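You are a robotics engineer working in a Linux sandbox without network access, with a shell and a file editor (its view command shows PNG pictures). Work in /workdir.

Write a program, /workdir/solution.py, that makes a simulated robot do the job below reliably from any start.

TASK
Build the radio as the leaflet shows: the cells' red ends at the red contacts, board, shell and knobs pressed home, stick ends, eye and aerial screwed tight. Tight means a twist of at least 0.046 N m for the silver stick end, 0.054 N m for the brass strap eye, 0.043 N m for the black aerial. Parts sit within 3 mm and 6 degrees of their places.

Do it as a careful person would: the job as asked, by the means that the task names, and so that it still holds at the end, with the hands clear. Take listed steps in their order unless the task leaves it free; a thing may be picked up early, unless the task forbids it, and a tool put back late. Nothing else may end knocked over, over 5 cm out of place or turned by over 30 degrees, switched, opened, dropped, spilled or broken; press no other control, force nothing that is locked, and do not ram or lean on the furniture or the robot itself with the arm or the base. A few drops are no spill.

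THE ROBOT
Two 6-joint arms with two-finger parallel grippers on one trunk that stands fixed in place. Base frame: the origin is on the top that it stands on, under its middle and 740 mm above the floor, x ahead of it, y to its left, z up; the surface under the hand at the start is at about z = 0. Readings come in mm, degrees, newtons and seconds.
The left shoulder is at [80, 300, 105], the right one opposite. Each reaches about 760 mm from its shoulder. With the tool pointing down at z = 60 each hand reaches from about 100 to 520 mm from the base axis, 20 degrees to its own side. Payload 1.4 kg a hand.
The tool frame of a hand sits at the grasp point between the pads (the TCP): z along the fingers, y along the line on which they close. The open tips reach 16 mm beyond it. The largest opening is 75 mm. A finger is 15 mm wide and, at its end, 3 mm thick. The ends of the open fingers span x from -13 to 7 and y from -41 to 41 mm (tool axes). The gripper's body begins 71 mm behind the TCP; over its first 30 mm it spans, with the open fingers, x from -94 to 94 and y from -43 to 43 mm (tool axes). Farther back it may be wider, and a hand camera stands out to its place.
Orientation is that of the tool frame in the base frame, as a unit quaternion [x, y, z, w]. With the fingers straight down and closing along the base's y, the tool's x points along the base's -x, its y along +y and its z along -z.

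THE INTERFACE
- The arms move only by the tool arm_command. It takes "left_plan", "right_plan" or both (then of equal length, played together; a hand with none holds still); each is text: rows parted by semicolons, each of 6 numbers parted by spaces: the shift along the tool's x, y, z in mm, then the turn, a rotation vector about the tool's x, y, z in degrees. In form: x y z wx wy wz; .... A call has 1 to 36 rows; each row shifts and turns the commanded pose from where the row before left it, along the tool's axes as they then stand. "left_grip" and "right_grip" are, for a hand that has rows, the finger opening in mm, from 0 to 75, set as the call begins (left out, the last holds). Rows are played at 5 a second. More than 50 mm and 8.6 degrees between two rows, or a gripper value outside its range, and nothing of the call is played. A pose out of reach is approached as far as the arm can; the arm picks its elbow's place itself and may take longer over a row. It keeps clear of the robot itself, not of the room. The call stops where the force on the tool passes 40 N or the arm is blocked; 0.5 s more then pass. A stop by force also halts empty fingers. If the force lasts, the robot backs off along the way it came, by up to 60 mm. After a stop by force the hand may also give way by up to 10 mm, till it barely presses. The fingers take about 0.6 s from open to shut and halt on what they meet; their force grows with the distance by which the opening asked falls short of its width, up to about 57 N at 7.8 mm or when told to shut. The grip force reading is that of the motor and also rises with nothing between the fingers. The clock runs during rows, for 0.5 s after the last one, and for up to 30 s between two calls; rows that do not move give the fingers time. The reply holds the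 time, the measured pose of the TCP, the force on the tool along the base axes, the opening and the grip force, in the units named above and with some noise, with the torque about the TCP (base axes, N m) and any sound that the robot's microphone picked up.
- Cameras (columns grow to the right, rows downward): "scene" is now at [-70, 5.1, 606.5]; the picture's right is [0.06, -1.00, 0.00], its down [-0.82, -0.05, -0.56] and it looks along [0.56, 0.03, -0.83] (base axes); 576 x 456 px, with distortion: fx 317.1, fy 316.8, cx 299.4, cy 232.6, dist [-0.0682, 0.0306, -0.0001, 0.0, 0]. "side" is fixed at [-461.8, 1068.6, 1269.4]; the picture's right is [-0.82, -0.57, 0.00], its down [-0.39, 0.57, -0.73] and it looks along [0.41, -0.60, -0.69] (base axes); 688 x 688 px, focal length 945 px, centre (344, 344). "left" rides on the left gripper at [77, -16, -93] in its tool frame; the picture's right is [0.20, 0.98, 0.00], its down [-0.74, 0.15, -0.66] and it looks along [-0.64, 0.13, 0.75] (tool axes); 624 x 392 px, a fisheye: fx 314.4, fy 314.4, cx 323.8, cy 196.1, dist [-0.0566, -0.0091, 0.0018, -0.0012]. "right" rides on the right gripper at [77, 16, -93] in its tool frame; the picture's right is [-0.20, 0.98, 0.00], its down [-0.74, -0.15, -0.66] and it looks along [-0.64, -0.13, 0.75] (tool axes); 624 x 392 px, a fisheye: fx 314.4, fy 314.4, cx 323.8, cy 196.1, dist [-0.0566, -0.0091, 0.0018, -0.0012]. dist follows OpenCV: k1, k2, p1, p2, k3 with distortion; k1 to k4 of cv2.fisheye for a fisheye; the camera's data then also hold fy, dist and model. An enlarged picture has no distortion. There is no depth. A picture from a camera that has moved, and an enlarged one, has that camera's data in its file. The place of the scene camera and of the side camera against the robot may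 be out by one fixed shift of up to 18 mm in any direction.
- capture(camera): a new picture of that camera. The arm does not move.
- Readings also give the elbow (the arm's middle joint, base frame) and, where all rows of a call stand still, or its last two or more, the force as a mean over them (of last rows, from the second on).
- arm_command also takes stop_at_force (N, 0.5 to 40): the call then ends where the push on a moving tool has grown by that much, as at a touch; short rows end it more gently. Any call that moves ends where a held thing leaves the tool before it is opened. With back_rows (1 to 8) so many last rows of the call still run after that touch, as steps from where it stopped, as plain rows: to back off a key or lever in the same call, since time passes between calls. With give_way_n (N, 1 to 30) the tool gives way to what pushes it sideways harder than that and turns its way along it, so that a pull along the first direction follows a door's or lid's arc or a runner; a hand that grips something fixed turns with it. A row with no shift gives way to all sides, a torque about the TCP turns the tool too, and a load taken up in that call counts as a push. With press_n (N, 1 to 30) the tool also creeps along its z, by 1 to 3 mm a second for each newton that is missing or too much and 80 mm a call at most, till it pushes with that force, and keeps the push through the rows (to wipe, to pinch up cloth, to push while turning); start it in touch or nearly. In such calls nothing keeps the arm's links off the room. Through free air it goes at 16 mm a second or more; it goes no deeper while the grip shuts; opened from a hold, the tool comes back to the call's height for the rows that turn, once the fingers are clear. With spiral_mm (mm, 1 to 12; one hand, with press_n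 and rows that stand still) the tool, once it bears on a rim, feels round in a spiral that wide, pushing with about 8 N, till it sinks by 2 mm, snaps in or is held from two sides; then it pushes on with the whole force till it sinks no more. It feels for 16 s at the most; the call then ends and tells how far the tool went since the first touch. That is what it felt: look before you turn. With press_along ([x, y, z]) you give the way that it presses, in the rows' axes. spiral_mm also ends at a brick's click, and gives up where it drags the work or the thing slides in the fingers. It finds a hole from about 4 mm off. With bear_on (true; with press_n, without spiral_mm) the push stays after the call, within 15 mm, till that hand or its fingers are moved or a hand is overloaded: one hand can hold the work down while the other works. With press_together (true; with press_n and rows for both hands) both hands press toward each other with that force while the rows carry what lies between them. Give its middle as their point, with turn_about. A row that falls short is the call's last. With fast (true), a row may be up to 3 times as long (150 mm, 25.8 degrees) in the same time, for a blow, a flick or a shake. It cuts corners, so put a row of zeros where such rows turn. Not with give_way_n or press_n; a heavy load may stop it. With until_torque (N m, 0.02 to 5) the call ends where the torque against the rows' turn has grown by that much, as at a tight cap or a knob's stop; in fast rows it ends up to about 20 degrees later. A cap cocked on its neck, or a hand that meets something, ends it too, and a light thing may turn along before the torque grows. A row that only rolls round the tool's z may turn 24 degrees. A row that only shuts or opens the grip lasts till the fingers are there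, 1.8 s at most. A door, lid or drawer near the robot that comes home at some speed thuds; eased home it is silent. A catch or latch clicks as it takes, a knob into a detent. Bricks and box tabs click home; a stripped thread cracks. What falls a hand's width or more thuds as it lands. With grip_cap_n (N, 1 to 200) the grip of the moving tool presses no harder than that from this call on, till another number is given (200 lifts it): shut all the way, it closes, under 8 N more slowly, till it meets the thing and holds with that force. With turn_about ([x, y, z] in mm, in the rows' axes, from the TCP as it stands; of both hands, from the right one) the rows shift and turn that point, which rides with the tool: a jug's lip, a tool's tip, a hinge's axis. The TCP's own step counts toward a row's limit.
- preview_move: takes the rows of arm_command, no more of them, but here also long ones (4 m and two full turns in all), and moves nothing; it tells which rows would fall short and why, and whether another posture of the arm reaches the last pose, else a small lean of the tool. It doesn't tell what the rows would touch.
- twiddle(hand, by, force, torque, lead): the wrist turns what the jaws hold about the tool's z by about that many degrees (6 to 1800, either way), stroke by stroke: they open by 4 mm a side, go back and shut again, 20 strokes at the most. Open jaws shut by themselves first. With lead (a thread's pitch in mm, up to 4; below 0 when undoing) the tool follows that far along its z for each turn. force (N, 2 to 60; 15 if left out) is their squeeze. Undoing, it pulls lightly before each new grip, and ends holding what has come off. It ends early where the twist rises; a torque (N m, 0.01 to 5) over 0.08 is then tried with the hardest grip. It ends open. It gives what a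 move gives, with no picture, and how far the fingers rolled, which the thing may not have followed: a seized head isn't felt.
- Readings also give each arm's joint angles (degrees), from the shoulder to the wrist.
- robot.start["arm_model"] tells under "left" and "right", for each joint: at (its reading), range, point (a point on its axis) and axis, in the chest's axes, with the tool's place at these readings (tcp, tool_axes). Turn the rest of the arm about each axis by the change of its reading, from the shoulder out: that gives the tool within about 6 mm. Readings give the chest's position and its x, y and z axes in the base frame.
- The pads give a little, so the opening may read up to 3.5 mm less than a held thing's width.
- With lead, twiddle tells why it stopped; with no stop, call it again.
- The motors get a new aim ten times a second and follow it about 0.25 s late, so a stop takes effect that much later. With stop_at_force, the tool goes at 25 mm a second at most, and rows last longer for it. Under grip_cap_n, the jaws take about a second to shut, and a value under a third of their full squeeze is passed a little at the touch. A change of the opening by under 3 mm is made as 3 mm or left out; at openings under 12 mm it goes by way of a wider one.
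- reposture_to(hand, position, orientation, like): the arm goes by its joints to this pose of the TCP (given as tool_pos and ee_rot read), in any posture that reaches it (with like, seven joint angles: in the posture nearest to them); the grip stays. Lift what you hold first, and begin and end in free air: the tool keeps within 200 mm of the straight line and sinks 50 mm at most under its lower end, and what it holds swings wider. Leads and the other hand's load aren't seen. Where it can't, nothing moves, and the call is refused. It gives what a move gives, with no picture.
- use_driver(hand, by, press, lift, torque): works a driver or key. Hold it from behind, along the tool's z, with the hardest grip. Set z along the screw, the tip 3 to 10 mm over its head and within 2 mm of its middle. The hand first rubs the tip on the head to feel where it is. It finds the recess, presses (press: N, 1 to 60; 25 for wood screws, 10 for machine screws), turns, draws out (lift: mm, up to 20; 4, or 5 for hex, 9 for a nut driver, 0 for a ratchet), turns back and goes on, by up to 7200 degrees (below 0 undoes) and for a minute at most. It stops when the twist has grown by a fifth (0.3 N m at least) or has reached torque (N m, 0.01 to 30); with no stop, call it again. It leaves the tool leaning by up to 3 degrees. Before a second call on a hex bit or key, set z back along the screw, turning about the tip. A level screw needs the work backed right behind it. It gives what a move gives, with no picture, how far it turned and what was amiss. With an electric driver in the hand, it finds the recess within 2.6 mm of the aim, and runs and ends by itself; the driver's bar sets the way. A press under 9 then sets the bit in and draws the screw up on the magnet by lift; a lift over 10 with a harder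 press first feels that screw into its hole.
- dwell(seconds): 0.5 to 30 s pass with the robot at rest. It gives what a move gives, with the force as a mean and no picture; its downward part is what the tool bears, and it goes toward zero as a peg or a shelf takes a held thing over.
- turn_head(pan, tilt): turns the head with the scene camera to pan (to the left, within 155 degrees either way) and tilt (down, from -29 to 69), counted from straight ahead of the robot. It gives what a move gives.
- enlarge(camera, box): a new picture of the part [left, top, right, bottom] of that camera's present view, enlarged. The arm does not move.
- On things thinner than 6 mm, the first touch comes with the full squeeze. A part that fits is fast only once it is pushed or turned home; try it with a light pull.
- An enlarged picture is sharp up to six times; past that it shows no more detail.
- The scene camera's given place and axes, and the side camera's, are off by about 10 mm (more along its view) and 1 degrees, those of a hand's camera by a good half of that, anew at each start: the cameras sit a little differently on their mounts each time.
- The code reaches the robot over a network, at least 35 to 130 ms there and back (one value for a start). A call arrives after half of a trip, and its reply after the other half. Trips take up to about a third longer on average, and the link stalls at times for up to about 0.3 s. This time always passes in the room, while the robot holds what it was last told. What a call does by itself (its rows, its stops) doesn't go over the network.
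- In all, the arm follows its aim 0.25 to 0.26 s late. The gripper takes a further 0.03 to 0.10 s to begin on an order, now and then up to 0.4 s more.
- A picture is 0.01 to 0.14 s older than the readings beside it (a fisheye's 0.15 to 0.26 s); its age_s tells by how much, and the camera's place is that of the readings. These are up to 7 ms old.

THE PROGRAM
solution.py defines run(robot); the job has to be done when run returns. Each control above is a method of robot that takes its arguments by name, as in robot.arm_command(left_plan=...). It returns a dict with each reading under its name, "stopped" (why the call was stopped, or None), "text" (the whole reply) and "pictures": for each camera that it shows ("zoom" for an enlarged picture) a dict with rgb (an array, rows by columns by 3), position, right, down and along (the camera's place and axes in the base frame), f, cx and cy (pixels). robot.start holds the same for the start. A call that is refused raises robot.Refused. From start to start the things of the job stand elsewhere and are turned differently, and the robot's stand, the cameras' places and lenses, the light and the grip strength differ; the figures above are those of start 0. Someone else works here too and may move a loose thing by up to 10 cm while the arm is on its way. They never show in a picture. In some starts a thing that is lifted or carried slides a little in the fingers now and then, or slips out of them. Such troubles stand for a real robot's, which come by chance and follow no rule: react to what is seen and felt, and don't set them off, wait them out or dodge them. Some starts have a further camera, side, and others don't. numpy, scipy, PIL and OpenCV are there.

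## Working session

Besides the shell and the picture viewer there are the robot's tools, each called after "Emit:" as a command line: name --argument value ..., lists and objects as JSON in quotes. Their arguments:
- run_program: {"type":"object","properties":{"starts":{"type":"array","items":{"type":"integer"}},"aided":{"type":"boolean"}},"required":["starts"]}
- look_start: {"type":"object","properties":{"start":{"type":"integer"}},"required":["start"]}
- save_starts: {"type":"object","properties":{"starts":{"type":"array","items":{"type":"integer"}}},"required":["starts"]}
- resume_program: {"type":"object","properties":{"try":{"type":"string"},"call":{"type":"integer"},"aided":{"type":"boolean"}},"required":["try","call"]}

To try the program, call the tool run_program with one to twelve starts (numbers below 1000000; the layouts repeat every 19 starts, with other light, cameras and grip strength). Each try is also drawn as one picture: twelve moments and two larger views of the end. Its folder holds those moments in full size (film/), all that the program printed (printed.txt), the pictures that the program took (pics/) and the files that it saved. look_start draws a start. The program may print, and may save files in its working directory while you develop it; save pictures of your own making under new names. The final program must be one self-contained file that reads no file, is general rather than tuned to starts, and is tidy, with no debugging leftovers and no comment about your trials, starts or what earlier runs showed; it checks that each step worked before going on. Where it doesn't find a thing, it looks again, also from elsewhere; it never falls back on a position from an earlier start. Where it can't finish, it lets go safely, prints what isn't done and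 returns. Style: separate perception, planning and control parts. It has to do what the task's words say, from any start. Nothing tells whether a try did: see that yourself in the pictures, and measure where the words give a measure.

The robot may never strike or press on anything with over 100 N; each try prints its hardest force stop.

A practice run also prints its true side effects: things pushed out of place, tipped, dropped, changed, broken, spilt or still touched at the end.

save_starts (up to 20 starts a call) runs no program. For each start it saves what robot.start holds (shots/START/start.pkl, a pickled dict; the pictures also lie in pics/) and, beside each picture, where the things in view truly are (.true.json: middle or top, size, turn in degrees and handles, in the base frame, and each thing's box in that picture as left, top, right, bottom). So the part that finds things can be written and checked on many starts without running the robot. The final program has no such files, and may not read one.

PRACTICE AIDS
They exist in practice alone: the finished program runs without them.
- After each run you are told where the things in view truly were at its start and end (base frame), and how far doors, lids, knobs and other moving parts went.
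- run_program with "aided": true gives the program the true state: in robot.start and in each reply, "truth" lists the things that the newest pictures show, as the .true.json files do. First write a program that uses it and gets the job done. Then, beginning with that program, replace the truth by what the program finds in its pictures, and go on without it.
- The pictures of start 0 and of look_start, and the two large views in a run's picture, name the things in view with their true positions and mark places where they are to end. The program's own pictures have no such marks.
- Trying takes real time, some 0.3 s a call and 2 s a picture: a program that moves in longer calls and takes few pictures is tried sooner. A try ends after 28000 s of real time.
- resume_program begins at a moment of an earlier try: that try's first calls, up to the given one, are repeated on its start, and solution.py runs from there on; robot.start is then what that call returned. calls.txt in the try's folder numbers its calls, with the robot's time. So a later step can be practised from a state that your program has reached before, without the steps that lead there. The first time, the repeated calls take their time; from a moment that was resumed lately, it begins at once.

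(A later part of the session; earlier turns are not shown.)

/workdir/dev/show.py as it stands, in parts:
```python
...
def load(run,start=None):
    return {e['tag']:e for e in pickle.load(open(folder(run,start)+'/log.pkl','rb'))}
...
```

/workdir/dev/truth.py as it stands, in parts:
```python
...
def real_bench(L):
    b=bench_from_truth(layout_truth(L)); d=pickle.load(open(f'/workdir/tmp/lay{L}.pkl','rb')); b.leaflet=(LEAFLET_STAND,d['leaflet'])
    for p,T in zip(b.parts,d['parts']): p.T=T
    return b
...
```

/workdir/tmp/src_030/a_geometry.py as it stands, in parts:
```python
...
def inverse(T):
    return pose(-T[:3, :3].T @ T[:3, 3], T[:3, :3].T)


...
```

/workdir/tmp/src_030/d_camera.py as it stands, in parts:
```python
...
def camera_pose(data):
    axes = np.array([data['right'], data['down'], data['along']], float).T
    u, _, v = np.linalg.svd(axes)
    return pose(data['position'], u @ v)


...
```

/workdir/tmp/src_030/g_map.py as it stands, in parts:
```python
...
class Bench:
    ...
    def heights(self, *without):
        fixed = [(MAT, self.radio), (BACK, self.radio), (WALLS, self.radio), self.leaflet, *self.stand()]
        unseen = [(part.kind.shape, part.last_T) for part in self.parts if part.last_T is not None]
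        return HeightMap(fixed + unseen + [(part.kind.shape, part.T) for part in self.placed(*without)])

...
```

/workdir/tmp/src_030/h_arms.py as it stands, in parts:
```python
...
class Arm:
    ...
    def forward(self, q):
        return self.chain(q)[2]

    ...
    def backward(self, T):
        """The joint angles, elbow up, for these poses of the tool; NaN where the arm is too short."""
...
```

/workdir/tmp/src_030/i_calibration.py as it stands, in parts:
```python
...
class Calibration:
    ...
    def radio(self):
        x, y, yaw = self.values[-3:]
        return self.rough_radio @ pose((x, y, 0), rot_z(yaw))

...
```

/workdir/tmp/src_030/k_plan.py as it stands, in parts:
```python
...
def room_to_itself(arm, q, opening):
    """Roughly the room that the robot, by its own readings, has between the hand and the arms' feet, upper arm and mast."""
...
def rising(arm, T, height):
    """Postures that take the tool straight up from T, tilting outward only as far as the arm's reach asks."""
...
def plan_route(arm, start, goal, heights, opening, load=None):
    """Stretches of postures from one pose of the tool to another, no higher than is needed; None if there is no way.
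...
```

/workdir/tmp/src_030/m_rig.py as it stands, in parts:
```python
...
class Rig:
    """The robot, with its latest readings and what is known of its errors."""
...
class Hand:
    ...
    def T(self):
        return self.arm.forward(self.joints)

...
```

View /workdir/tmp/a.png

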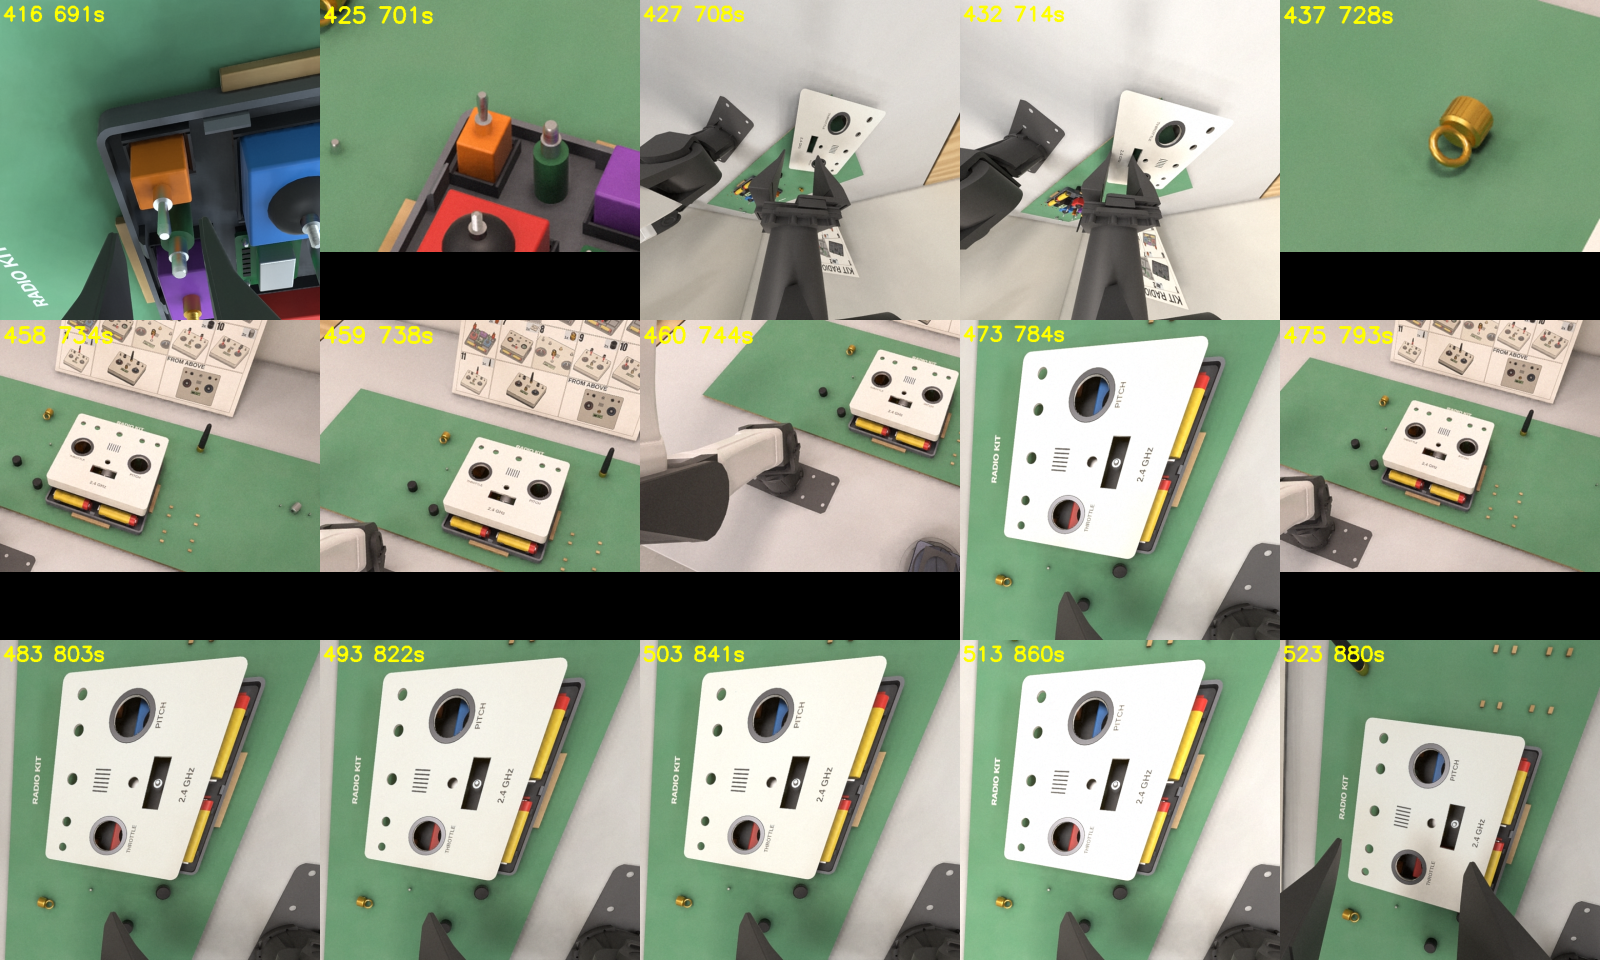

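```bash
cd /workdir; grep -n "FRONT\|PERCH" src/*.py | cut -c1-190; sed -n '/^class Hold/,/^def /p' src/c_parts.py | head -70; sed -n '/^def front_shell/,/^def /p' src/c_parts.py | head -40; sed -n 1,44p src/k_plan.py; sed -n 95,357p src/k_plan.py
```

```text
src/c_parts.py:228:PERCH = Shape().block(O, (190, 166), 0, 16)  # the back shell, as it bears a front shell that has not gone home
src/c_parts.py:246:FRONT = Kind('front shell', front_shape(), (180, 156, 0, 25), 1, [Z], [Hold((0, -59.25, 21), tuple(Y), 37.5, 3)],
src/c_parts.py:256:SEARCH_ORDER = [FRONT, RED_GIMBAL, BLUE_GIMBAL, MODULE, CELL, SWITCH, DISPLAY, AERIAL, KNOB, EYE, BOARD, STICK_END]
src/c_parts.py:257:LEAFLET_ORDER = [BOARD, CELL, MODULE, DISPLAY, RED_GIMBAL, BLUE_GIMBAL, SWITCH, FRONT, EYE, KNOB, STICK_END, AERIAL]
src/g_map.py:105:        if kind is FRONT:
src/g_map.py:106:            return HeightMap([(MAT, self.radio), (PERCH, self.radio)])
src/k_plan.py:252:    flat = {AERIAL: 12, FRONT: 45}.get(kind, kind.radius + 4)
src/n_skills.py:496:            if part.kind is FRONT and not part.fast:
src/o_job.py:36:    if kind is FRONT:
class Hold:
    """Two opposite faces of a part by which the fingers can take it."""
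    centre: tuple   # the point between them, in the part's frame
    closing: tuple  # the direction across them; None for any direction across a round part
    width: float
    depth: float    # how far past the centre the fingertips go, coming from above


@dataclass(eq=False)
class Kind:
    name: str
    shape: Shape
    body: tuple     # the block by which it can be pinched at need: length, width, and the heights of its ends
    symmetry: int   # it looks the same this many times in a turn about its z; 0 if it is round
    rests: list     # the directions of its own frame that can point up when it lies on the table
    holds: list
    seats: list     # its poses in the radio's frame
    fastening: str  # 'set', 'press' or 'screw'
    entry: float    # height above its seat at which it first can touch its guides
    torque: float = 0.0
    spare: float = 0.0   # it is let go this far above its seat, where the fingers have no room to go on
    skirt: float = 0.0   # it comes down so far around other things before it reaches its guides
    crown: tuple = None  # where the fingertips can press it home
    slimness: float = 0.0  # by its size, it seems so much farther off in the hand than it is; None if that tells nothing

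    def __post_init__(self):
        self.corners = self.shape.corners()
        self.middle = (self.corners.min(axis=0) + self.corners.max(axis=0)) / 2
        self.radius = norm(self.corners - self.middle).max()
        self.spins = 0 if self.holds[0].closing is None else self.symmetry  # its symmetry to the fingers
        self.depth_error = 0.6 + 22 / self.radius  # of the distance that its size in a picture tells
        self.stop = THREAD_LENGTH if self.fastening == 'screw' else self.spare  # it slides down to this height
        self.pushes = (7, 11, 16) if self.spins and self.fastening == 'set' else (6, 7, 9)  # N, to get it into its guides


def seats(*places, R=None):


# ======================================================================
# Planning: room for the hand
# ======================================================================

TIP = 16.0  # how far the fingertips reach past the TCP
# The finger, from its tip back: z, x of its slanted edge, thickness, level of the margin that it needs.
FINGER = [(16, -6, 3, 0), (12, -9, 3.7, 0), (7, -13, 4.5, 0), (1, -18, 5.5, 1), (-9, -27, 7.2, 1), (-19, -35, 11, 2),
          (-30, -45, 15, 2), (-41, -61, 19.5, 2), (-52, -78, 25, 2), (-62, -94, 30, 3)]
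# For ever wider margins: the room wanted under the fingertips and under the rest, and the cost of lacking it.
CROWDING = [(1.2, 3.0, np.inf), (1.7, 5.0, 4.0), (2.2, 8.0, 2.0), (2.2, 11.0, 0.7)]
LEAST_JOINT_MARGIN = 3.5


@functools.lru_cache(maxsize=256)
def hand_points(arm, narrowest, widest):
    """Points on the hand, in the tool's frame, while it opens from one width to another, and their margin levels."""
    rows = []
    for z, back, thickness, level in FINGER:
        pitch = 4 + 4 * level + 4 * (level > 1)
        outer = widest / 2 + thickness
        for x in np.linspace(back, 7, int(np.ceil((7 - back) / pitch)) + 1):
            for y in np.linspace(narrowest / 2 + 1, outer, int(np.ceil((outer - narrowest / 2 - 1) / pitch)) + 1):
                rows += [(x, y, z, level), (x, -y, z, level)]
    rows += [(x, y, z, 3) for x in np.linspace(-94, 10, 6) for y in (-43, -15, 15, 43) for z in (-71, -105)]
    rows += [(x, arm.sign * y, z, 3) for x, z in [(35, -100), (62, -90), (78, -80), (94, -95)] for y in (3, 29)]
    rows += [(-44 + x, y, -145, 4) for x, y, _ in 35 * circle(6)]
    rows = np.array(rows)
    return rows[:, :3], rows[:, 3].astype(int)


def crowding(heights, tools, points, levels):
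    """For each pose of the tool, a cost for how near its points come to other things; infinite if they touch."""
    world = points @ tools[:, :3, :3].swapaxes(1, 2) + tools[:, None, :3, 3]
    cost = np.zeros(len(tools))
    suspects = np.arange(len(tools))
    for wider, (under_tips, under_rest, price) in reversed(list(enumerate(CROWDING))):
        room = world[suspects, :, 2] - heights.height(world[suspects], levels + wider)
        suspects = suspects[(room < np.where(levels == 0, under_tips, under_rest)).any(axis=1)]
        cost[suspects] += price
    return cost


@dataclass(eq=False)
class Grasp:
    T: np.ndarray  # the tool's pose in the part's frame
    width: float
    cost: float
    gap: float = TAKE_GAP


@dataclass
class Leg:
    """One carry of a part, from where it lies to a place on the table or to its seat."""
    arm: Arm
    grasp: Grasp
    take: np.ndarray  # the tool's poses at both ends
    put: np.ndarray
    last: bool
    cost: float


def pinching(tips, across, along):
    """The pose of the tool that has its fingertips at this point."""
    return pose(tips - TIP * along, np.c_[np.cross(across, along), across, along])


@functools.lru_cache(maxsize=None)
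def grasps_of(kind):
    """The grasps on a part's holds, by the fingers' slant against its own down and their share of the hold's depth."""
    upright = [(0, 1), (0, 0.6), (15, 0.7), (30, 0.4)]
    steep = [(slant, share) for slant in (45, 52, 135, 142) for share in (0, 0.4)]
    lying = [(90, 1), (90, 0.6), (72, 0.6), (108, 0.6)]
    ways = lying + steep + [(58, 0.3), (122, 0.3)] if kind is CELL else upright
    if kind is not CELL and len(kind.rests) > 1:
        ways = ways + steep + lying + [(180, 0.6)]
    grasps = []
    for hold, (slant, share) in itertools.product(kind.holds, ways):
        across = X if hold.closing is None else np.array(hold.closing)
        for side, way in itertools.product((1, -1) if kind.spins == 1 else (1,), (1, -1) if slant % 180 else (1,)):
            along = turn(way * slant * across) @ -Z
            T = pinching(hold.centre + share * hold.depth * along, side * across, along)
            grasps.append(Grasp(T, hold.width, 2.5 * (1 - share) + hold.width / 50))
    return grasps


def under_pad(points, T):
    """For each point: is it well between the pads of a tool at pose T?"""
    x, _, z = apply(inverse(T), points).T
    return (z < TIP - 1.2) & (x < 6) & (x > 0.8 * (z - TIP) - 5)


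@functools.lru_cache(maxsize=None)
def makeshift_grasps(kind, axis, sign):
    """Ways to pinch the body of a part that lies with this axis up or down: shallow, askew, off its middle, or by its ends."""
    length, width, low, high = kind.body
    up, half, centre = sign * np.eye(3)[axis], np.array([length, width, high - low]) / 2, (low + high) / 2 * Z
    neck = norm(kind.corners[kind.corners[:, 2] > high + 1, :2]).max(initial=-np.inf)
    grasps = []
    for across in [way for way in ((X, Y, Z) if kind.spins else (X, Z)) if not way @ up and half @ way < 33]:
        face = np.array(list(itertools.product(*(np.arange(-int(h), h + 0.1) for h in half * (1 - across)))))
        on_a_line = not kind.spins and across is X
        face = face if kind.spins else face[norm(face[:, :2]) <= (0 if on_a_line else half[0] - 1)]
        deepest = max(-4.2, 1.8 - half[axis], neck + 1 if across is Z else -np.inf)
        heights = deepest + np.array([0, 0.15, 0.33, 0.67, 1]) * max(0, half[axis] - 4 - deepest)
        for tilt, share, height in itertools.product((0, -12, 12, -24, 24, -35, 35, -43, 43), np.linspace(-0.9, 0.9, 7), heights):
            tips = share * half * np.cross(up, across) + (height + 6.5 * abs(np.sin(np.radians(tilt)))) * up
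            for side, roll in itertools.product((1, -1), (0, -10, 10) if on_a_line else (0,)):
                T = pose(R=rot_z(roll)) @ pinching(centre + tips, side * across, turn(tilt * across) @ -up)
                touched = face[under_pad(centre + face, T)]
                overlap = len(touched) if on_a_line else len(touched) ** 0.5
                if overlap > 3.5:
                    cost = 6 + (14 / overlap) ** 2 + (norm(touched.mean(axis=0)) / 10) ** 2
                    grasps += [Grasp(T, 2 * half @ across, cost), Grasp(T, 2 * half @ across, cost + 5, RELEASE_GAP)]
    return grasps


def twins(kind, T):
    """The poses that are the same as T to the fingers."""
    if kind.spins:
        spins = np.arange(0, 360, 360 / kind.spins)
    elif abs(T[2, 2]) > 0.8:
        spins = heading(T[0, :3]) + np.arange(0, 360, 15)
    else:
        spins = heading(T[2, :3]) + np.array([90, 270])
    return [T @ pose(R=rot_z(spin)) for spin in spins]


def leaned(tools, grasps, kind):
    """The tool's poses for setting down, turned toward upright where they are steep."""
    tools = tools.copy()
    if kind is not AERIAL:
        for k in np.flatnonzero(tools[:, 2, 2] > -np.cos(np.radians(40))):
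            tools[k] = tools[k] @ leaning_step(kind, grasps[k], np.sign(tools[k, 2, 0]))
            tools[k, 2, 3] += np.sin(np.radians(LEAN)) * grasps[k].width / 2
    return tools


@functools.lru_cache(maxsize=None)
def leaning_step(kind, grasp, way):
    middle = pose(apply(inverse(grasp.T), kind.middle))
    return middle @ pose(R=rot_y(-way * LEAN)) @ inverse(middle)


class Access:
    """What it costs each arm to take or put a part at each of some places with each grasp.

    prices lists (arm, pose of the tool, extra cost) for poses that are to be shunned or preferred.
    """

    def __init__(self, arms, kind, places, heights, purpose, prices=(), grasps=None):
        grasps = np.array(grasps or grasps_of(kind))
        alike = [(owner, twin) for owner, T in enumerate(places) for twin in twins(kind, T)]
        owners = np.array([owner for owner, _ in alike], int)
        tools = np.reshape([twin for _, twin in alike], (-1, 1, 4, 4)) @ np.array([grasp.T for grasp in grasps])
        steepest = {'take': 50, 'put': 60, 'seat': 21 if kind.fastening == 'set' else 17 if kind is AERIAL else 5}[purpose]
        twin, grasp = np.nonzero((tools[..., 2, 2] < -np.cos(np.radians(steepest))) & (np.abs(tools[..., 2, 1]) < 0.33))
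        tools = leaned(tools[twin, grasp], grasps[grasp], kind) if purpose == 'put' else tools[twin, grasp]
        self.costs = np.full((len(places), len(arms), len(grasps)), np.inf)
        self.tools = np.zeros(self.costs.shape + (4, 4))
        for a, arm in enumerate(arms):
            costs = self._costs(kind, arm, tools, grasps[grasp], heights, purpose, prices)
            if purpose == 'seat' and kind.fastening == 'screw':
                stroke = 2 * len(screwing_stroke(arm, kind, places[0], heights))
                costs += THREAD_TURN / stroke if stroke >= LEAST_STROKE else np.inf
            order = np.argsort(-costs)
            self.costs[owners[twin[order]], a, grasp[order]] = costs[order]
            self.tools[owners[twin[order]], a, grasp[order]] = tools[order]

    @staticmethod
    def _costs(kind, arm, tools, grasps, heights, purpose, prices):
        q = arm.backward(tools)
        tilt = np.degrees(np.arccos(np.clip(-tools[:, 2, 2], -1, 1)))
        spans = np.array([(grasp.width, grasp.gap if purpose == 'take' else RELEASE_GAP) for grasp in grasps]).reshape(-1, 2)
        costs = strain(arm, q, spans @ (1, 2)) + (tilt / (6 if purpose == 'seat' else 25)) ** 2 + 8 * np.abs(tools[:, 2, 1])
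        costs += (q[:, 5] / 100) ** 2 * (4 if purpose == 'seat' and kind.fastening == 'screw' else 0.5)
        hovers = poses(tools[:, :3, 3] - HOVER * tools[:, :3, 2], tools[:, :3, :3])
        lifted = poses(tools[:, :3, 3] + (LIFT + (kind.entry + kind.skirt) * (purpose == 'seat')) * Z, tools[:, :3, :3])
        costs += 0.5 * strain(arm, arm.backward(hovers)) + 0.5 * strain(arm, arm.backward(lifted))
        for other, T, price in prices:
            alike = np.einsum('nij,ij->n', tools[:, :3, :3], T[:3, :3]) > 1 + 2 * np.cos(np.radians(10))
            costs += price * (alike & (norm(tools[:, :3, 3] - T[:3, 3]) < 12) & (other is arm))
        costs[np.isnan(costs)] = np.inf
        for ends in (tools, hovers):
            fine = np.flatnonzero(costs < np.inf)
            costs[fine[links_touch(arm, arm.backward(ends[fine]), heights)]] = np.inf
        raised = poses(tools[:, :3, 3] + kind.spare * Z * (purpose == 'seat'), tools[:, :3, :3])
        for width, gap in np.unique(spans, axis=0):
            chosen = np.flatnonzero((spans == (width, gap)).all(axis=1) & (costs < np.inf))
            points = hand_points(arm, width, width + 2 * gap)
            costs[chosen] += crowding(heights, raised[chosen], *points)
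            chosen = chosen[costs[chosen] < np.inf]
            costs[chosen] += 0.5 * crowding(heights, hovers[chosen], *points)
        return costs


def free_spots(kind, bench, heights, count=26):
    """Level, empty spots on the mat and the table before it, spread over where the hands work best."""
    spots = np.array([(x, y, 0) for x in range(130, 480, 10) for y in range(-340, 480, 10)], float)
    spots[:, 2] = heights.floor(spots)
    flat = {AERIAL: 12, FRONT: 45}.get(kind, kind.radius + 4)
    around = spots[:, None] + np.vstack([r * circle(int(r / 2) + 6) for r in np.linspace(0, flat, int(flat / 8) + 2)])
    level = (heights.floor(around) > spots[:, 2:] - 0.5).all(axis=1) & (spots[:, 2] < MAT_TOP + 0.5)
    spots = spots[level & (heights.height(around, 3) < spots[:, 2:] + 0.5).all(axis=1)]
    openness = (heights.height(spots[:, None] + np.vstack([r * circle(12) for r in (30, 60, 90)]), 4) < 15).mean(axis=1)
    reach = np.sort([np.abs(norm(spots - arm.base) - 310) for arm in bench.arms], axis=0)
    merit = 3 * openness - reach[0] / 100 - np.minimum(reach[1], 200) / 150 + (spots[:, 2] > 0)
    for point in bench.reserved:
        merit[norm(spots - point) < 150] = -np.inf
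    chosen = []
    while len(chosen) < count and np.isfinite(merit).any():
        chosen.append(spots[merit.argmax()])
        merit[norm(spots - chosen[-1]) < 42] = -np.inf
    return chosen


def resting_places(kind, turns, bench, heights):
    """Poses in which a part, turned in one of these ways, has room on the table."""
    spots, places = free_spots(kind, bench, heights), []
    for R in turns:
        T = standing(kind, R, 0 * Z)
        footprint = apply(T, kind.shape.edges[::3, :3])
        places += [shifted(T, spot) for spot in spots if heights.height(spot + footprint, 2).max() < spot[2] + 0.5]
    return places


def stopovers(kind, T, seating, bench, heights, prices):
    """Places on the table for a part that is now at pose T, and the cost of the way on from each.

    seating holds what it costs to seat the part with each arm and grasp.
    """
    rests = kind.rests[:1] if kind is CELL or T[2, 2] > 0.8 else kind.rests
    turns = [rot_z(yaw) @ turn_onto(up, Z) for up in rests if up[2] > -0.5 and (kind.spins or not up[1])
             for yaw in np.arange(0, 360 if up[2] < 0.5 else 360 / kind.spins if kind.spins else 20, 20)]
    places = resting_places(kind, turns, bench, heights)
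    takes = Access(bench.arms, kind, places, heights, 'take', prices).costs + [grasp.cost for grasp in grasps_of(kind)]
    puts, onward = Access(bench.arms, kind, places, heights, 'put', prices), seating
    for _ in range(3):
        from_place = LEG_COST + (takes + onward).min(axis=(1, 2))
        onward = np.minimum(seating, (puts.costs + from_place[:, None, None]).min(axis=0, initial=np.inf))
    return places, puts, from_place


def makeshift_takes(part, bench, heights, prices):
    """The few best makeshift grasps on a part as it lies, and the Access to it by them."""
    upward = part.T[2, :3]
    axis = np.abs(upward).argmax() if part.kind.spins else 2 if abs(upward[2]) > 0.8 else 1
    grasps = makeshift_grasps(part.kind, axis, np.sign(upward[axis]) if part.kind.spins or axis == 2 else 1)
    grasps = grasps + grasps_of(part.kind)[:1]
    costs = Access(bench.arms, part.kind, [part.T], heights, 'take', prices, grasps).costs[0].min(axis=0)
    grasps = [grasps[k] for k in np.argsort(costs + [grasp.cost for grasp in grasps])[:10]]
    return grasps, Access(bench.arms, part.kind, [part.T], heights, 'take', prices, grasps)


def plan_leg(part, seat, bench, prices, aside=False):
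    """The first leg of the cheapest way to the seat, or None. If aside is true, it has to end on the table."""
    arms, kind, heights = bench.arms, part.kind, bench.heights(part)

    def cheapest(grasps, source, goal, onward, last=False):
        totals = source.costs + [grasp.cost for grasp in grasps] + goal.costs + np.reshape(onward, (-1, 1, 1))
        if not part.sure:
            totals += 6 * (np.abs(source.tools[..., :3, 2] @ part.T[:3, 2]) < 0.5)
        if totals.min(initial=np.inf) == np.inf:
            return []
        place, a, g = np.unravel_index(totals.argmin(), totals.shape)
        return [Leg(arms[a], grasps[g], source.tools[0, a, g], goal.tools[place, a, g], last, totals.min())]

    source, goal = Access(arms, kind, [part.T], heights, 'take', prices), Access(arms, kind, [seat], heights, 'seat', prices)
    legs = [] if aside else cheapest(grasps_of(kind), source, goal, 0, last=True)
    if legs and legs[0].cost < LEG_COST + 3 + source.costs.min() + goal.costs.min():
        return legs[0]
    places, puts, onward = stopovers(kind, part.T, goal.costs[0], bench, heights, prices)
    legs += cheapest(grasps_of(kind), source, puts, onward)
    if not legs or source.costs.min() > 15:
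        grasps, source = makeshift_takes(part, bench, heights, prices)
        legs += cheapest(grasps, source, Access(arms, kind, places, heights, 'put', prices, grasps), onward)
    return min(legs, key=lambda leg: leg.cost, default=None)


def obstacle_to(part, bench, prices):
    """The nearest loose neighbour without which a hand could take hold of the part, or None."""
    distances = {other: norm(other.T[:3, 3] - part.T[:3, 3]) - other.kind.radius
                 for other in bench.placed(part) if other.seat is None}
    neighbours = sorted((other for other in distances if distances[other] < 110), key=distances.get)
    for count, other in enumerate(neighbours, 1):
        heights = bench.heights(part, *neighbours[:count])
        if makeshift_takes(part, bench, heights, prices)[1].costs.min() < np.inf:
            return other


def plan_put(kind, T, arm, grasp, seat, bench, prices):
    """The tool's pose for setting down a part that is held at pose T, where it can best be taken again."""
    heights = bench.heights()
    seating = Access(bench.arms, kind, [seat], heights, 'seat', prices).costs[0]
    places, _, onward = stopovers(kind, T, seating, bench, heights, prices)
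    puts = Access([arm], kind, places, heights, 'put', prices, [grasp])
    totals = puts.costs[:, 0, 0] + np.minimum(onward, 20 * LEG_COST)
    if totals.min(initial=np.inf) == np.inf:
        places = resting_places(kind, [rot_z(yaw) @ T[:3, :3] for yaw in range(0, 360, 30)], bench, heights)
        puts = Access([arm], kind, [shifted(place, 3 * Z) for place in places], heights, 'put', prices, [grasp])
        totals = puts.costs[:, 0, 0]
    if totals.min(initial=np.inf) == np.inf:
        raise Setback(f'the {kind.name} cannot be set down as it is held')
    return puts.tools[totals.argmin(), 0, 0]
```

```bash
cd /workdir; sed -n '/^def front_shape/,/^$/p' src/c_parts.py; sed -n '/^def back_shape/,/^$/p' src/c_parts.py; sed -n 222,257p src/c_parts.py; sed -n '/^def locate/,/^def /p;/^def fit_resting/,/^def /p;/^def come_to_rest/,/^def /p' src/f_find.py; sed -n 1,50p dev/fake.py | cut -c1-160
```

```text
def front_shape():
    front = Shape(1.5).rectangle([0, 0, 25], (180, 156), 7.4).rectangle([0, 0, 0], (180, 156), 7.4)
    front.rectangle([0, -33, 25], (45.8, 15.8)).arc([0, 55, 25], 5.8).arc([0, -11, 25], 5.1)
    front.paint('black', [(x, -33, 25) for x in (-15, -5, 5, 15)])
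    for side in (-1, 1):
        front.arc([side * 54, 4, 25], 15.95).arc([side * 54, 4, 25], 20.8)
        front.arc([side * 73, 56, 25], 4.8).arc([side * 44, 55, 25], 5.3)
        front.paint('black', [side * 54, 4, 25] + 18.4 * circle(4))
        front.paint('white', [(side * x, y, 25) for x in (28, 80) for y in (-68, -45, -18, 32, 70)])
    rounded = [(i * 82.6, j * 70.6, z) + 7.4 * out for i in (-1, 1) for j in (-1, 1) for z in (0, 25) for out in circle(16)]
    return front.solid(rounded)

def back_shape():
    back = Shape(1.5).block(O, (175, 151), 0, 4)
    back.paint('shell', [(x, y, 4) for x in (-65, -45, 45, 65) for y in (-36, -8, 16)])
    back.rectangle([0, 0, 12], (180, 156), 7.3).rectangle([0, 0, 12], (173.9, 149.9), 4.3)
    back.rectangle([0, 0, 0], (180, 156), 7.3)



JIG, BACK, MAST = jig_shape(), back_shape(), mast_shape()
MAST_RIM = Shape(2.0).arc(45 * Z, 50, -120, 120)  # of the round foot of the scene camera's mast
ARM_FOOT = Shape().block(O, (72, 202), 0, 8).lathe(O, [(0, 45), (150, 45)])
MAT = Shape(3.0).rectangle(np.r_[MAT_CENTRE, 0], MAT_SIZE).block(MAT_CENTRE, MAT_SIZE, -MAT_TOP, 0).add(JIG)
PERCH = Shape().block(O, (190, 166), 0, 16)  # the back shell, as it bears a front shell that has not gone home
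WALLS = Shape().block((710, 0), (200, 2000), 0, 2000)
LEAFLET, LEAFLET_STAND = leaflet_shape(430)
LEAFLET_PLACE = pose((0, 222, -MAT_TOP))  # it stands no nearer than this
BOARD = Kind('main board', board_shape(), (42, 32, 0, 3), 1, [Z, -Z], [Hold((0, -2.5, 9), tuple(X), 24, 4.5)],
             seats((0, 14, 9)), 'press', 6, crown=(0, -2.5, 14))
CELL = Kind('cell', cell_shape(), (18, 18, -32.5, 32.5), 0, [X, Z, -Z], [Hold((0, 0, 0), None, 18, 4)],
            seats((-41.8, -60, 14.5), (42.2, -60, 14.5), R=rot_y(90)), 'set', 13, spare=3.5)
MODULE = Kind('radio module', module_shape(), (44, 26, 0, 25), 2, [Z, X, Y], box_holds((44, 26), 17, 5),
              seats((0, 55, 4)), 'set', 8)
DISPLAY = Kind('display', display_shape(), (54, 20, 0, 28), 1, [Z, Y, -Y, -Z, X, -X], box_holds((54, 20), 18, 5),
               seats((0, -33, 4)), 'set', 8, slimness=0.9)
RED_GIMBAL = Kind('red gimbal', gimbal_shape('red'), (42, 42, 0, 25), 4, [Z, X], box_holds((42, 42), 17, 5),
                  seats((-54, 4, 4)), 'set', 8)
BLUE_GIMBAL = Kind('blue gimbal', gimbal_shape('blue'), (42, 42, 0, 25), 4, [Z, X], box_holds((42, 42), 17, 5),
                   seats((54, 4, 4)), 'set', 8)
SWITCH = Kind('switch', switch_shape(), (16, 20, 0, 25), 2, [Z, X, Y], box_holds((16, 20), 17, 5),
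              seats((-73, 56, 4), (73, 56, 4)), 'set', 8)
FRONT = Kind('front shell', front_shape(), (180, 156, 0, 25), 1, [Z], [Hold((0, -59.25, 21), tuple(Y), 37.5, 3)],
             seats((0, 0, 12)), 'press', 6.5, spare=3, skirt=12, crown=(0, 15, 25), slimness=None)
EYE = Kind('strap eye', eye_shape(), (16, 16, 0, 11), 2, [Z, Y, X, X + Y, X - Y], [Hold((0, 0, 6), None, 16, 3.5)],
           seats((0, -11, 37)), 'screw', 8, 0.054, slimness=1.1)
KNOB = Kind('knob', knob_shape(), (17, 17, 0, 16), 0, [Z, X, -Z], [Hold((0, 0, 8), None, 17, 4)],
            seats((-44, 55, 38.3), (44, 55, 38.3)), 'press', 8.7, crown=(0, 0, 16), slimness=2.3)
STICK_END = Kind('stick end', stick_end_shape(), (12, 12, 0, 20), 0, [Z, X, -Z], [Hold((0, 0, 12), None, 12, 6)],
                 seats((-54, 4, 43.3), (54, 4, 43.3)), 'screw', 7.7, 0.046, slimness=1.0)
AERIAL = Kind('aerial', aerial_shape(), (14, 14, 0, 11), 0, [Z, X], [Hold((0, 0, 7), None, 14, 4)],
              seats((0, 55, 38.9)), 'screw', 8.1, 0.043, slimness=None)
SEARCH_ORDER = [FRONT, RED_GIMBAL, BLUE_GIMBAL, MODULE, CELL, SWITCH, DISPLAY, AERIAL, KNOB, EYE, BOARD, STICK_END]
LEAFLET_ORDER = [BOARD, CELL, MODULE, DISPLAY, RED_GIMBAL, BLUE_GIMBAL, SWITCH, FRONT, EYE, KNOB, STICK_END, AERIAL]
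def fit_resting(picture, kind, T, ground, hiders=()):
    """Fits a part that rests on the ground, a height map: level if it can be, else leaning."""
    shape, reaches = kind.shape, narrowing(0.14 * kind.radius)

    def settled(T):
        points = underside(shape, T)
        return shifted(T, -Z * (points[:, 2] - ground.floor(points)).min())

    fit = fit_shape([picture], shape, T, belief(T, (10, 10, 1), 0.7, 15), [hiders], reaches)
    fit = leaning = fit_shape([picture], shape, fit.T, belief(T, (10, 10, 3), 0.7, 15), [hiders], reaches[-1:], T)
    for tolerance, reach in ((5, reaches), (2, reaches[-2:])):
        expected = settled(leaning.T)
        leaning = fit_shape([picture], shape, leaning.T, belief(expected, (10, 10, tolerance), 10, 15),
                            [hiders], reach, expected)
    uneven = np.ptp(ground.floor(underside(shape, leaning.T)[:, None] + 4 * circle(4))) > 1
    if leaning.support > fit.support + (0.03 if uneven or kind is EYE else 0.08):
        fit = leaning
    sighting = judge(picture, kind, fit, hiders)
    expected, points = apply(settled(fit.T), kind.middle), underside(shape, settled(fit.T))
    perch = (ground.height(points, 0) - points[:, 2]).max() if ground.floor(expected) > MAT_TOP + 2 else 0
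    sighting.T = along_sight(picture, fit.T, kind.middle, expected + perch / 2 * Z, (99, 99, 0.5 + perch / 2), kind.depth_error)
    return sighting


def locate(picture, kind, near, reach, ground, hiders, others, tries=6):
def locate(picture, kind, near, reach, ground, hiders, others, tries=6):
    """Looks for a resting part within reach of a point, however it may lie."""
    floor = ground.floor(near[None])[0]
    matcher = Matcher(picture, kind.shape, near, kind.radius, reach + 0.5 * kind.radius, others)
    matches = []
    for R in resting_turns(kind, np.minimum(ground.floor(near + kind.radius * circle(24)), MAT_TOP) @ circle(24) / 24):
        height = floor - ((kind.corners - kind.middle) @ R[2]).min()
        centre = picture.at_height(picture.project(near), height)
        matches.append(matcher.slide(pose(centre - R @ kind.middle, R), kind.middle, hiders))
    matches.sort(key=lambda match: -match[0])
    starts = []
    for score, T in matches:
        if len(starts) < tries and score >= 0.8 * matches[0][0] and not any(same_look(kind, T, S) for S in starts):
            starts.append(T)
    sightings = []
    for T in starts:
        centre = apply(T, kind.middle)
        lift = ground.floor(centre[None])[0] - floor
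        T = shifted(T, picture.at_height(picture.project(centre), centre[2] + lift) - centre)
        sightings.append(fit_resting(picture, kind, T, ground, hiders))
    if kind is STICK_END:
        sightings.append(fit_resting(picture, kind, end_for_end(kind, best_of(sightings).T), ground, hiders))
    return best_of(sightings)


def share_in_view(picture, shape, T, hiders):
def come_to_rest(kind, T, ground):
    """The pose into which a part that is let go at pose T will most likely settle."""
    upward = T[2, :3]
    choices = [Z, -Z, unit(upward * (1, 1, 0))] if not kind.spins else [side * axis for side in (1, -1) for axis in (X, Y, Z)]
    R = turn_onto(T[:3, :3] @ max(choices, key=lambda up: up @ upward), Z) @ T[:3, :3]
    centre = apply(T, kind.middle)
    return standing(kind, R, np.r_[centre[:2], ground.floor(centre)])
"""kinematic stand-in, to catch plain errors: python dev/fake.py LAYOUT"""
exec(open("/workdir/dev/lib.py").read())
exec(open('/workdir/dev/truth.py').read())
import pickle,time
L=int(sys.argv[1]); start=pickle.load(open(f'/workdir/shots/{L}/start.pkl','rb'))
class Fake:
    class Refused(Exception): pass
    def __init__(s):
        s.start=start; s.r={k:v for k,v in start.items() if k!='pictures'}; s.n=0; s.t=0; s.turn=0
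    def reply(s,**k): s.n+=1; return {**s.r,'stopped':None,'text':'','pictures':{},**k}
    def arm_command(s,**k):
        stop=None; text=''
        for side in ('left','right'):
            if side+'_plan' not in k: continue
            T=pose(s.r[side+'_tool_pos'],Rotation.from_quat(s.r[side+'_ee_rot']).as_matrix()); rows=[np.array(r.split(),float) for r in k[side+'_plan'].split(';
            assert len(rows)<=36; s.t+=.2*len(rows)+.6
            for r in rows:
                assert norm(r[:3])<=50 and norm(r[3:])<=8.6,r
                T=stepped(T,r)
                if joint_margin(Arm(side).backward(T))<0: print('out of reach',side); text='out of reach'; break
                if 'until_torque' in k:
                    s.turn+=r[5]
                    if s.turn>1080: stop='torque'; break
            s.r[side+'_tool_pos']=T[:3,3]; s.r[side+'_ee_rot']=Rotation.from_matrix(T[:3,:3]).as_quat()
            if side+'_grip' in k: s.r[side+'_width']=max(k[side+'_grip'],WIDTH[0] if 'grip_cap_n' in k else 0)
        if k.get('press_n',0)>=16: text='heard: snap'
        return s.reply(stopped=stop,text=text)
    def enlarge(s,camera,box):
        assert box[2]-box[0]>4 and box[3]-box[1]>4,box
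        d=dict(start['pictures'][camera])
        if camera!='scene':
            h=[h for h in b.rig.hands.values() if h.arm.side==camera][0]; T=h.read_pose@b.rig.calibration.stated_mounts[h.arm]
            d.update(position=T[:3,3],right=T[:3,0],down=T[:3,1],along=T[:3,2])
        s.n+=1; return dict(text='',stopped=None,pictures={'zoom':d})
    def preview_move(s,**k): return dict(text='',stopped=None)
WIDTH=[0]
fit_resting=lambda p,k,T,*a: Sighting(T,.9);  locate=lambda *a: Sighting(np.eye(4),0.); fit_held=lambda p,k,T,*a: Sighting(T,.9); sized_up=lambda p,k,T: T
fit_shape=lambda p,s,T,*a,**k: Fit(T,.9,100,np.eye(6))
judge=lambda p,k,f,*a: Sighting(f.T,.9); locate=lambda p,k,near,*a: Sighting(pose(near),0.)
R=Fake(); b=Builder(R); b.bench=real_bench(L); b.bench.arms=list(b.rig.hands); b.rig.calibration.rough_radio=b.bench.radio
_take=Builder.take
def take(s,part,leg): WIDTH[0]=leg.grasp.width; R.turn=0; print('   leg',leg.arm.side,slant(leg.grasp),leg.last,round(leg.cost,1)); return _take(s,part,leg)
Builder.take=take; Builder.survey=lambda s:s.park_both()
_bi=build_in
def build_in(b,kind,seat):
    print(kind.name,R.n,round(R.t))
    try: _bi(b,kind,seat)
    except Setback as e: print('SETBACK',e); raise
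b.park_both(); build(b); b.stand_clear()
print(R.n,R.t)
```

```bash
cd /workdir; export PYTHONPATH=$PYTHONPATH:/workdir/dev OMP_NUM_THREADS=1 OPENBLAS_NUM_THREADS=1
cat dev/lib.py | head -20; grep -n "def " dev/truth.py; cat src/h_arms.py | sed -n 1,60p
cat > tmp/z1.py <<'E'
exec(open("/workdir/dev/lib.py").read())
exec(open('/workdir/dev/truth.py').read())
import json,glob,pickle
run='030_start1002'
start=pickle.load(open('/workdir/shots/14/start.pkl','rb'))
class R: pass
r=R(); r.start=start
rig=Rig(r); arm=[a for a in rig.hands if a.side=='right'][0]
mount=rig.calibration.stated_mounts[arm]
for f in sorted(glob.glob(f'/workdir/runs/{run}/pics/*_zoom.json'))[-9:]:
    j=json.load(open(f)); T=camera_pose(j)@inverse(mount); q=arm.backward(T)
    print(f[-14:],np.round(T[:3,3]),np.round(q),room_to_itself(arm,q[None],75).round(1))
bench=real_bench(14); bench.arms=list(rig.hands)
for p in bench.parts: p.T=None
h=bench.heights()
ready=np.array([0,-5,95,62,90,0.])
print(plan_route(arm,T,arm.forward(ready),h,75) is not None, np.round(bench.radio[:3,3]))
for H in (0,70,130,220): print(H,np.round(rising(arm,T,H)[[0,-1]]).tolist())
E
python tmp/z1.py 2>&1 | tail -20 | cut -c1-200
```

```text
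import glob,sys,os
sys.path.insert(0,'/workdir/dev')
for _f in sorted(glob.glob('/workdir/src/*.py')): exec(compile(open(_f).read(),_f,'exec'))
from show import load,tile
np.set_printoptions(precision=2,suppress=True,linewidth=170)
def overlay(pic,items,gain=1.4,up=1,hiders=()):
    im=np.clip(255*(pic.rgb/255.)**(1/gain),0,255).astype(np.uint8)
    if up!=1: im=cv2.resize(im,None,fx=up,fy=up,interpolation=cv2.INTER_CUBIC)
    for k,(sh,T) in enumerate(items):
        o=Outline(pic,sh,T,hiders,limit=9000)
        for p in o.pixels: cv2.circle(im,tuple(np.round(((p+.5)*up-.5)*16).astype(int)),10,[(255,0,255),(0,255,255),(255,255,0),(255,0,0)][k%4],-1,cv2.LINE_AA,4)
    return im
def rectify(pic,T,z,half=(100,90),res=8,centre=(0,0)):
    u=np.arange(-half[0]*res,half[0]*res)/res+centre[0]; v=-np.arange(-half[1]*res,half[1]*res)/res+centre[1]
    U,V=np.meshgrid(u,v); px=pic.project(apply(T,np.stack([U,V,U*0+z],-1)))
    return pic.sample(pic.rgb,px)
def grid(im,half,res,centre=(0,0),step=10,gain=1.5):
    im=np.clip(255*(im/255.)**(1/gain),0,255).astype(np.uint8); o=im.copy()
    for a in range(-200,201,step):
        x=int((a-centre[0]+half[0])*res); y=int((half[1]-a+centre[1])*res)
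1:def layout_truth(s):
8:def truth_pose(K,t):
14:def bench_from_truth(tr):
19:def real_bench(L):
23:def slant(g): return f"{angle_between(g.T[:3,2],-Z):.0f}"+('m' if g.cost>6 else '')+('g' if g.gap<TAKE_GAP else '')


# ======================================================================
# Arms: kinematics
#
# Joint angles q are turn, shoulder, elbow, wrist pitch, wrist yaw and
# roll. All functions here take whole arrays of postures or poses.
# ======================================================================

JOINT_RANGE = np.array([[-148, -88, 2, -88, 2, -118], [173, 118, 175, 88, 178, 118]], float)


def turns_about(axis, angles):
    """Rotation matrices about axis 0, 1 or 2."""
    a, b = (axis + 1) % 3, (axis + 2) % 3
    R = np.zeros(np.shape(angles) + (3, 3))
    R[..., axis, axis] = 1
    R[..., a, a] = R[..., b, b] = np.cos(np.radians(angles))
    R[..., b, a] = np.sin(np.radians(angles))
    R[..., a, b] = -R[..., b, a]
    return R


def poses(positions, R):
    T = np.zeros(positions.shape[:-1] + (4, 4))
    T[..., :3, :3], T[..., :3, 3], T[..., 3, 3] = R, positions, 1
    return T


def joint_margin(q):
    """Degrees left to the nearest end of a joint's range; far below zero if out of reach."""
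    return np.nan_to_num(np.minimum(q - JOINT_RANGE[0], JOINT_RANGE[1] - q).min(axis=-1), nan=-99)


class Arm:
    """An arm's links, with as much of its errors as is known."""

    SHOULDER, TCP = np.array([20.0, 0, 105]), np.array([-44.0, 0, -166.3])
    UPPER, FOREARM, BEND, WRIST = 264.0, 252.24, 13.76, 74.0
    MASSES = (1.3, 1.0, 0.5, 0.4, 0.7)  # kg, of the links after the shoulder

    def __init__(self, side, errors=np.zeros((4, 6))):
        self.side = side
        self.sign = 1 if side == 'right' else -1
        self.set_errors(errors)

    def set_errors(self, errors):
        """Rows: the joints' offsets, their sag per N m, the step of the camera's mount and that of the base."""
        self.offsets, self.softness, self.mount_step, base_step = errors
        self.base, self.base_axes = np.array([60, -300 * self.sign, 0]) + base_step[:3], turn(base_step[3:])

    def chain(self, q):
        """The places of shoulder, elbow and the two wrist joints, the axes of all joints, and the tool's pose."""
        q = np.moveaxis(q + self.offsets, -1, 0)
        turned = self.base_axes @ turns_about(2, self.sign * q[0])
        shoulder = self.base + turned @ self.SHOULDER
        elbow = shoulder + self.UPPER * (turned @ turns_about(1, q[1]))[..., 2]
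        wrist = elbow + self.FOREARM * (turned @ turns_about(1, q[1] + q[2] - self.BEND))[..., 2]
        pitched = turned @ turns_about(1, q[1] + q[2] + q[3] - 180)
        palm = wrist - self.WRIST * pitched[..., 2]
/061_zoom.json [ 375. -246.  199.] [ 9. -4. 94. 61. 90. -0.] [144.2]
/064_zoom.json [315.  42. 151.] [ 46.  28.  65.  69.  70. -10.] [156.2]
/066_zoom.json [259. 115. 178.] [58. 37. 44. 77. 76. 15.] [144.3]
/069_zoom.json [218.  30. 189.] [  79.  -21.  133.   17.  109. -110.] [86.1]
/073_zoom.json [374. -42. 156.] [19. 28. 78. 76. 50. 82.] [156.2]
/076_zoom.json [144. 131. 181.] [ 84.  24.  64.  79. 117. 109.] [85.8]
/079_zoom.json [231. -69. 207.] [ 26. -34. 136.  26.  54.  62.] [119.4]
/082_zoom.json [ 306. -104.  202.] [ 28.   4.  85.  80.  58. -69.] [156.2]
/085_zoom.json [220. 124. 153.] [ 86.  34.  67.  76. 125. -97.] [85.9]
True [315. 140.   8.]
0 [[86.0, 34.0, 67.0, 76.0, 125.0, -97.0], [86.0, 34.0, 67.0, 76.0, 125.0, -97.0]]
70 [[86.0, 34.0, 67.0, 76.0, 125.0, -97.0], [86.0, 34.0, 67.0, 76.0, 125.0, -97.0]]
130 [[86.0, 34.0, 67.0, 76.0, 125.0, -97.0], [86.0, 34.0, 67.0, 76.0, 125.0, -97.0]]
220 [[86.0, 34.0, 67.0, 76.0, 125.0, -97.0], [86.0, 32.0, 55.0, 84.0, 125.0, -97.0]]
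```

Emit:
save_starts --starts '[1002,1009]'

```text
shots/1002: start.pkl, pics/000_scene.true.json, pics/000_right.true.json, pics/000_left.true.json, pics/000_side.true.json
shots/1009: start.pkl, pics/000_scene.true.json, pics/000_right.true.json, pics/000_left.true.json, pics/000_side.true.json
```

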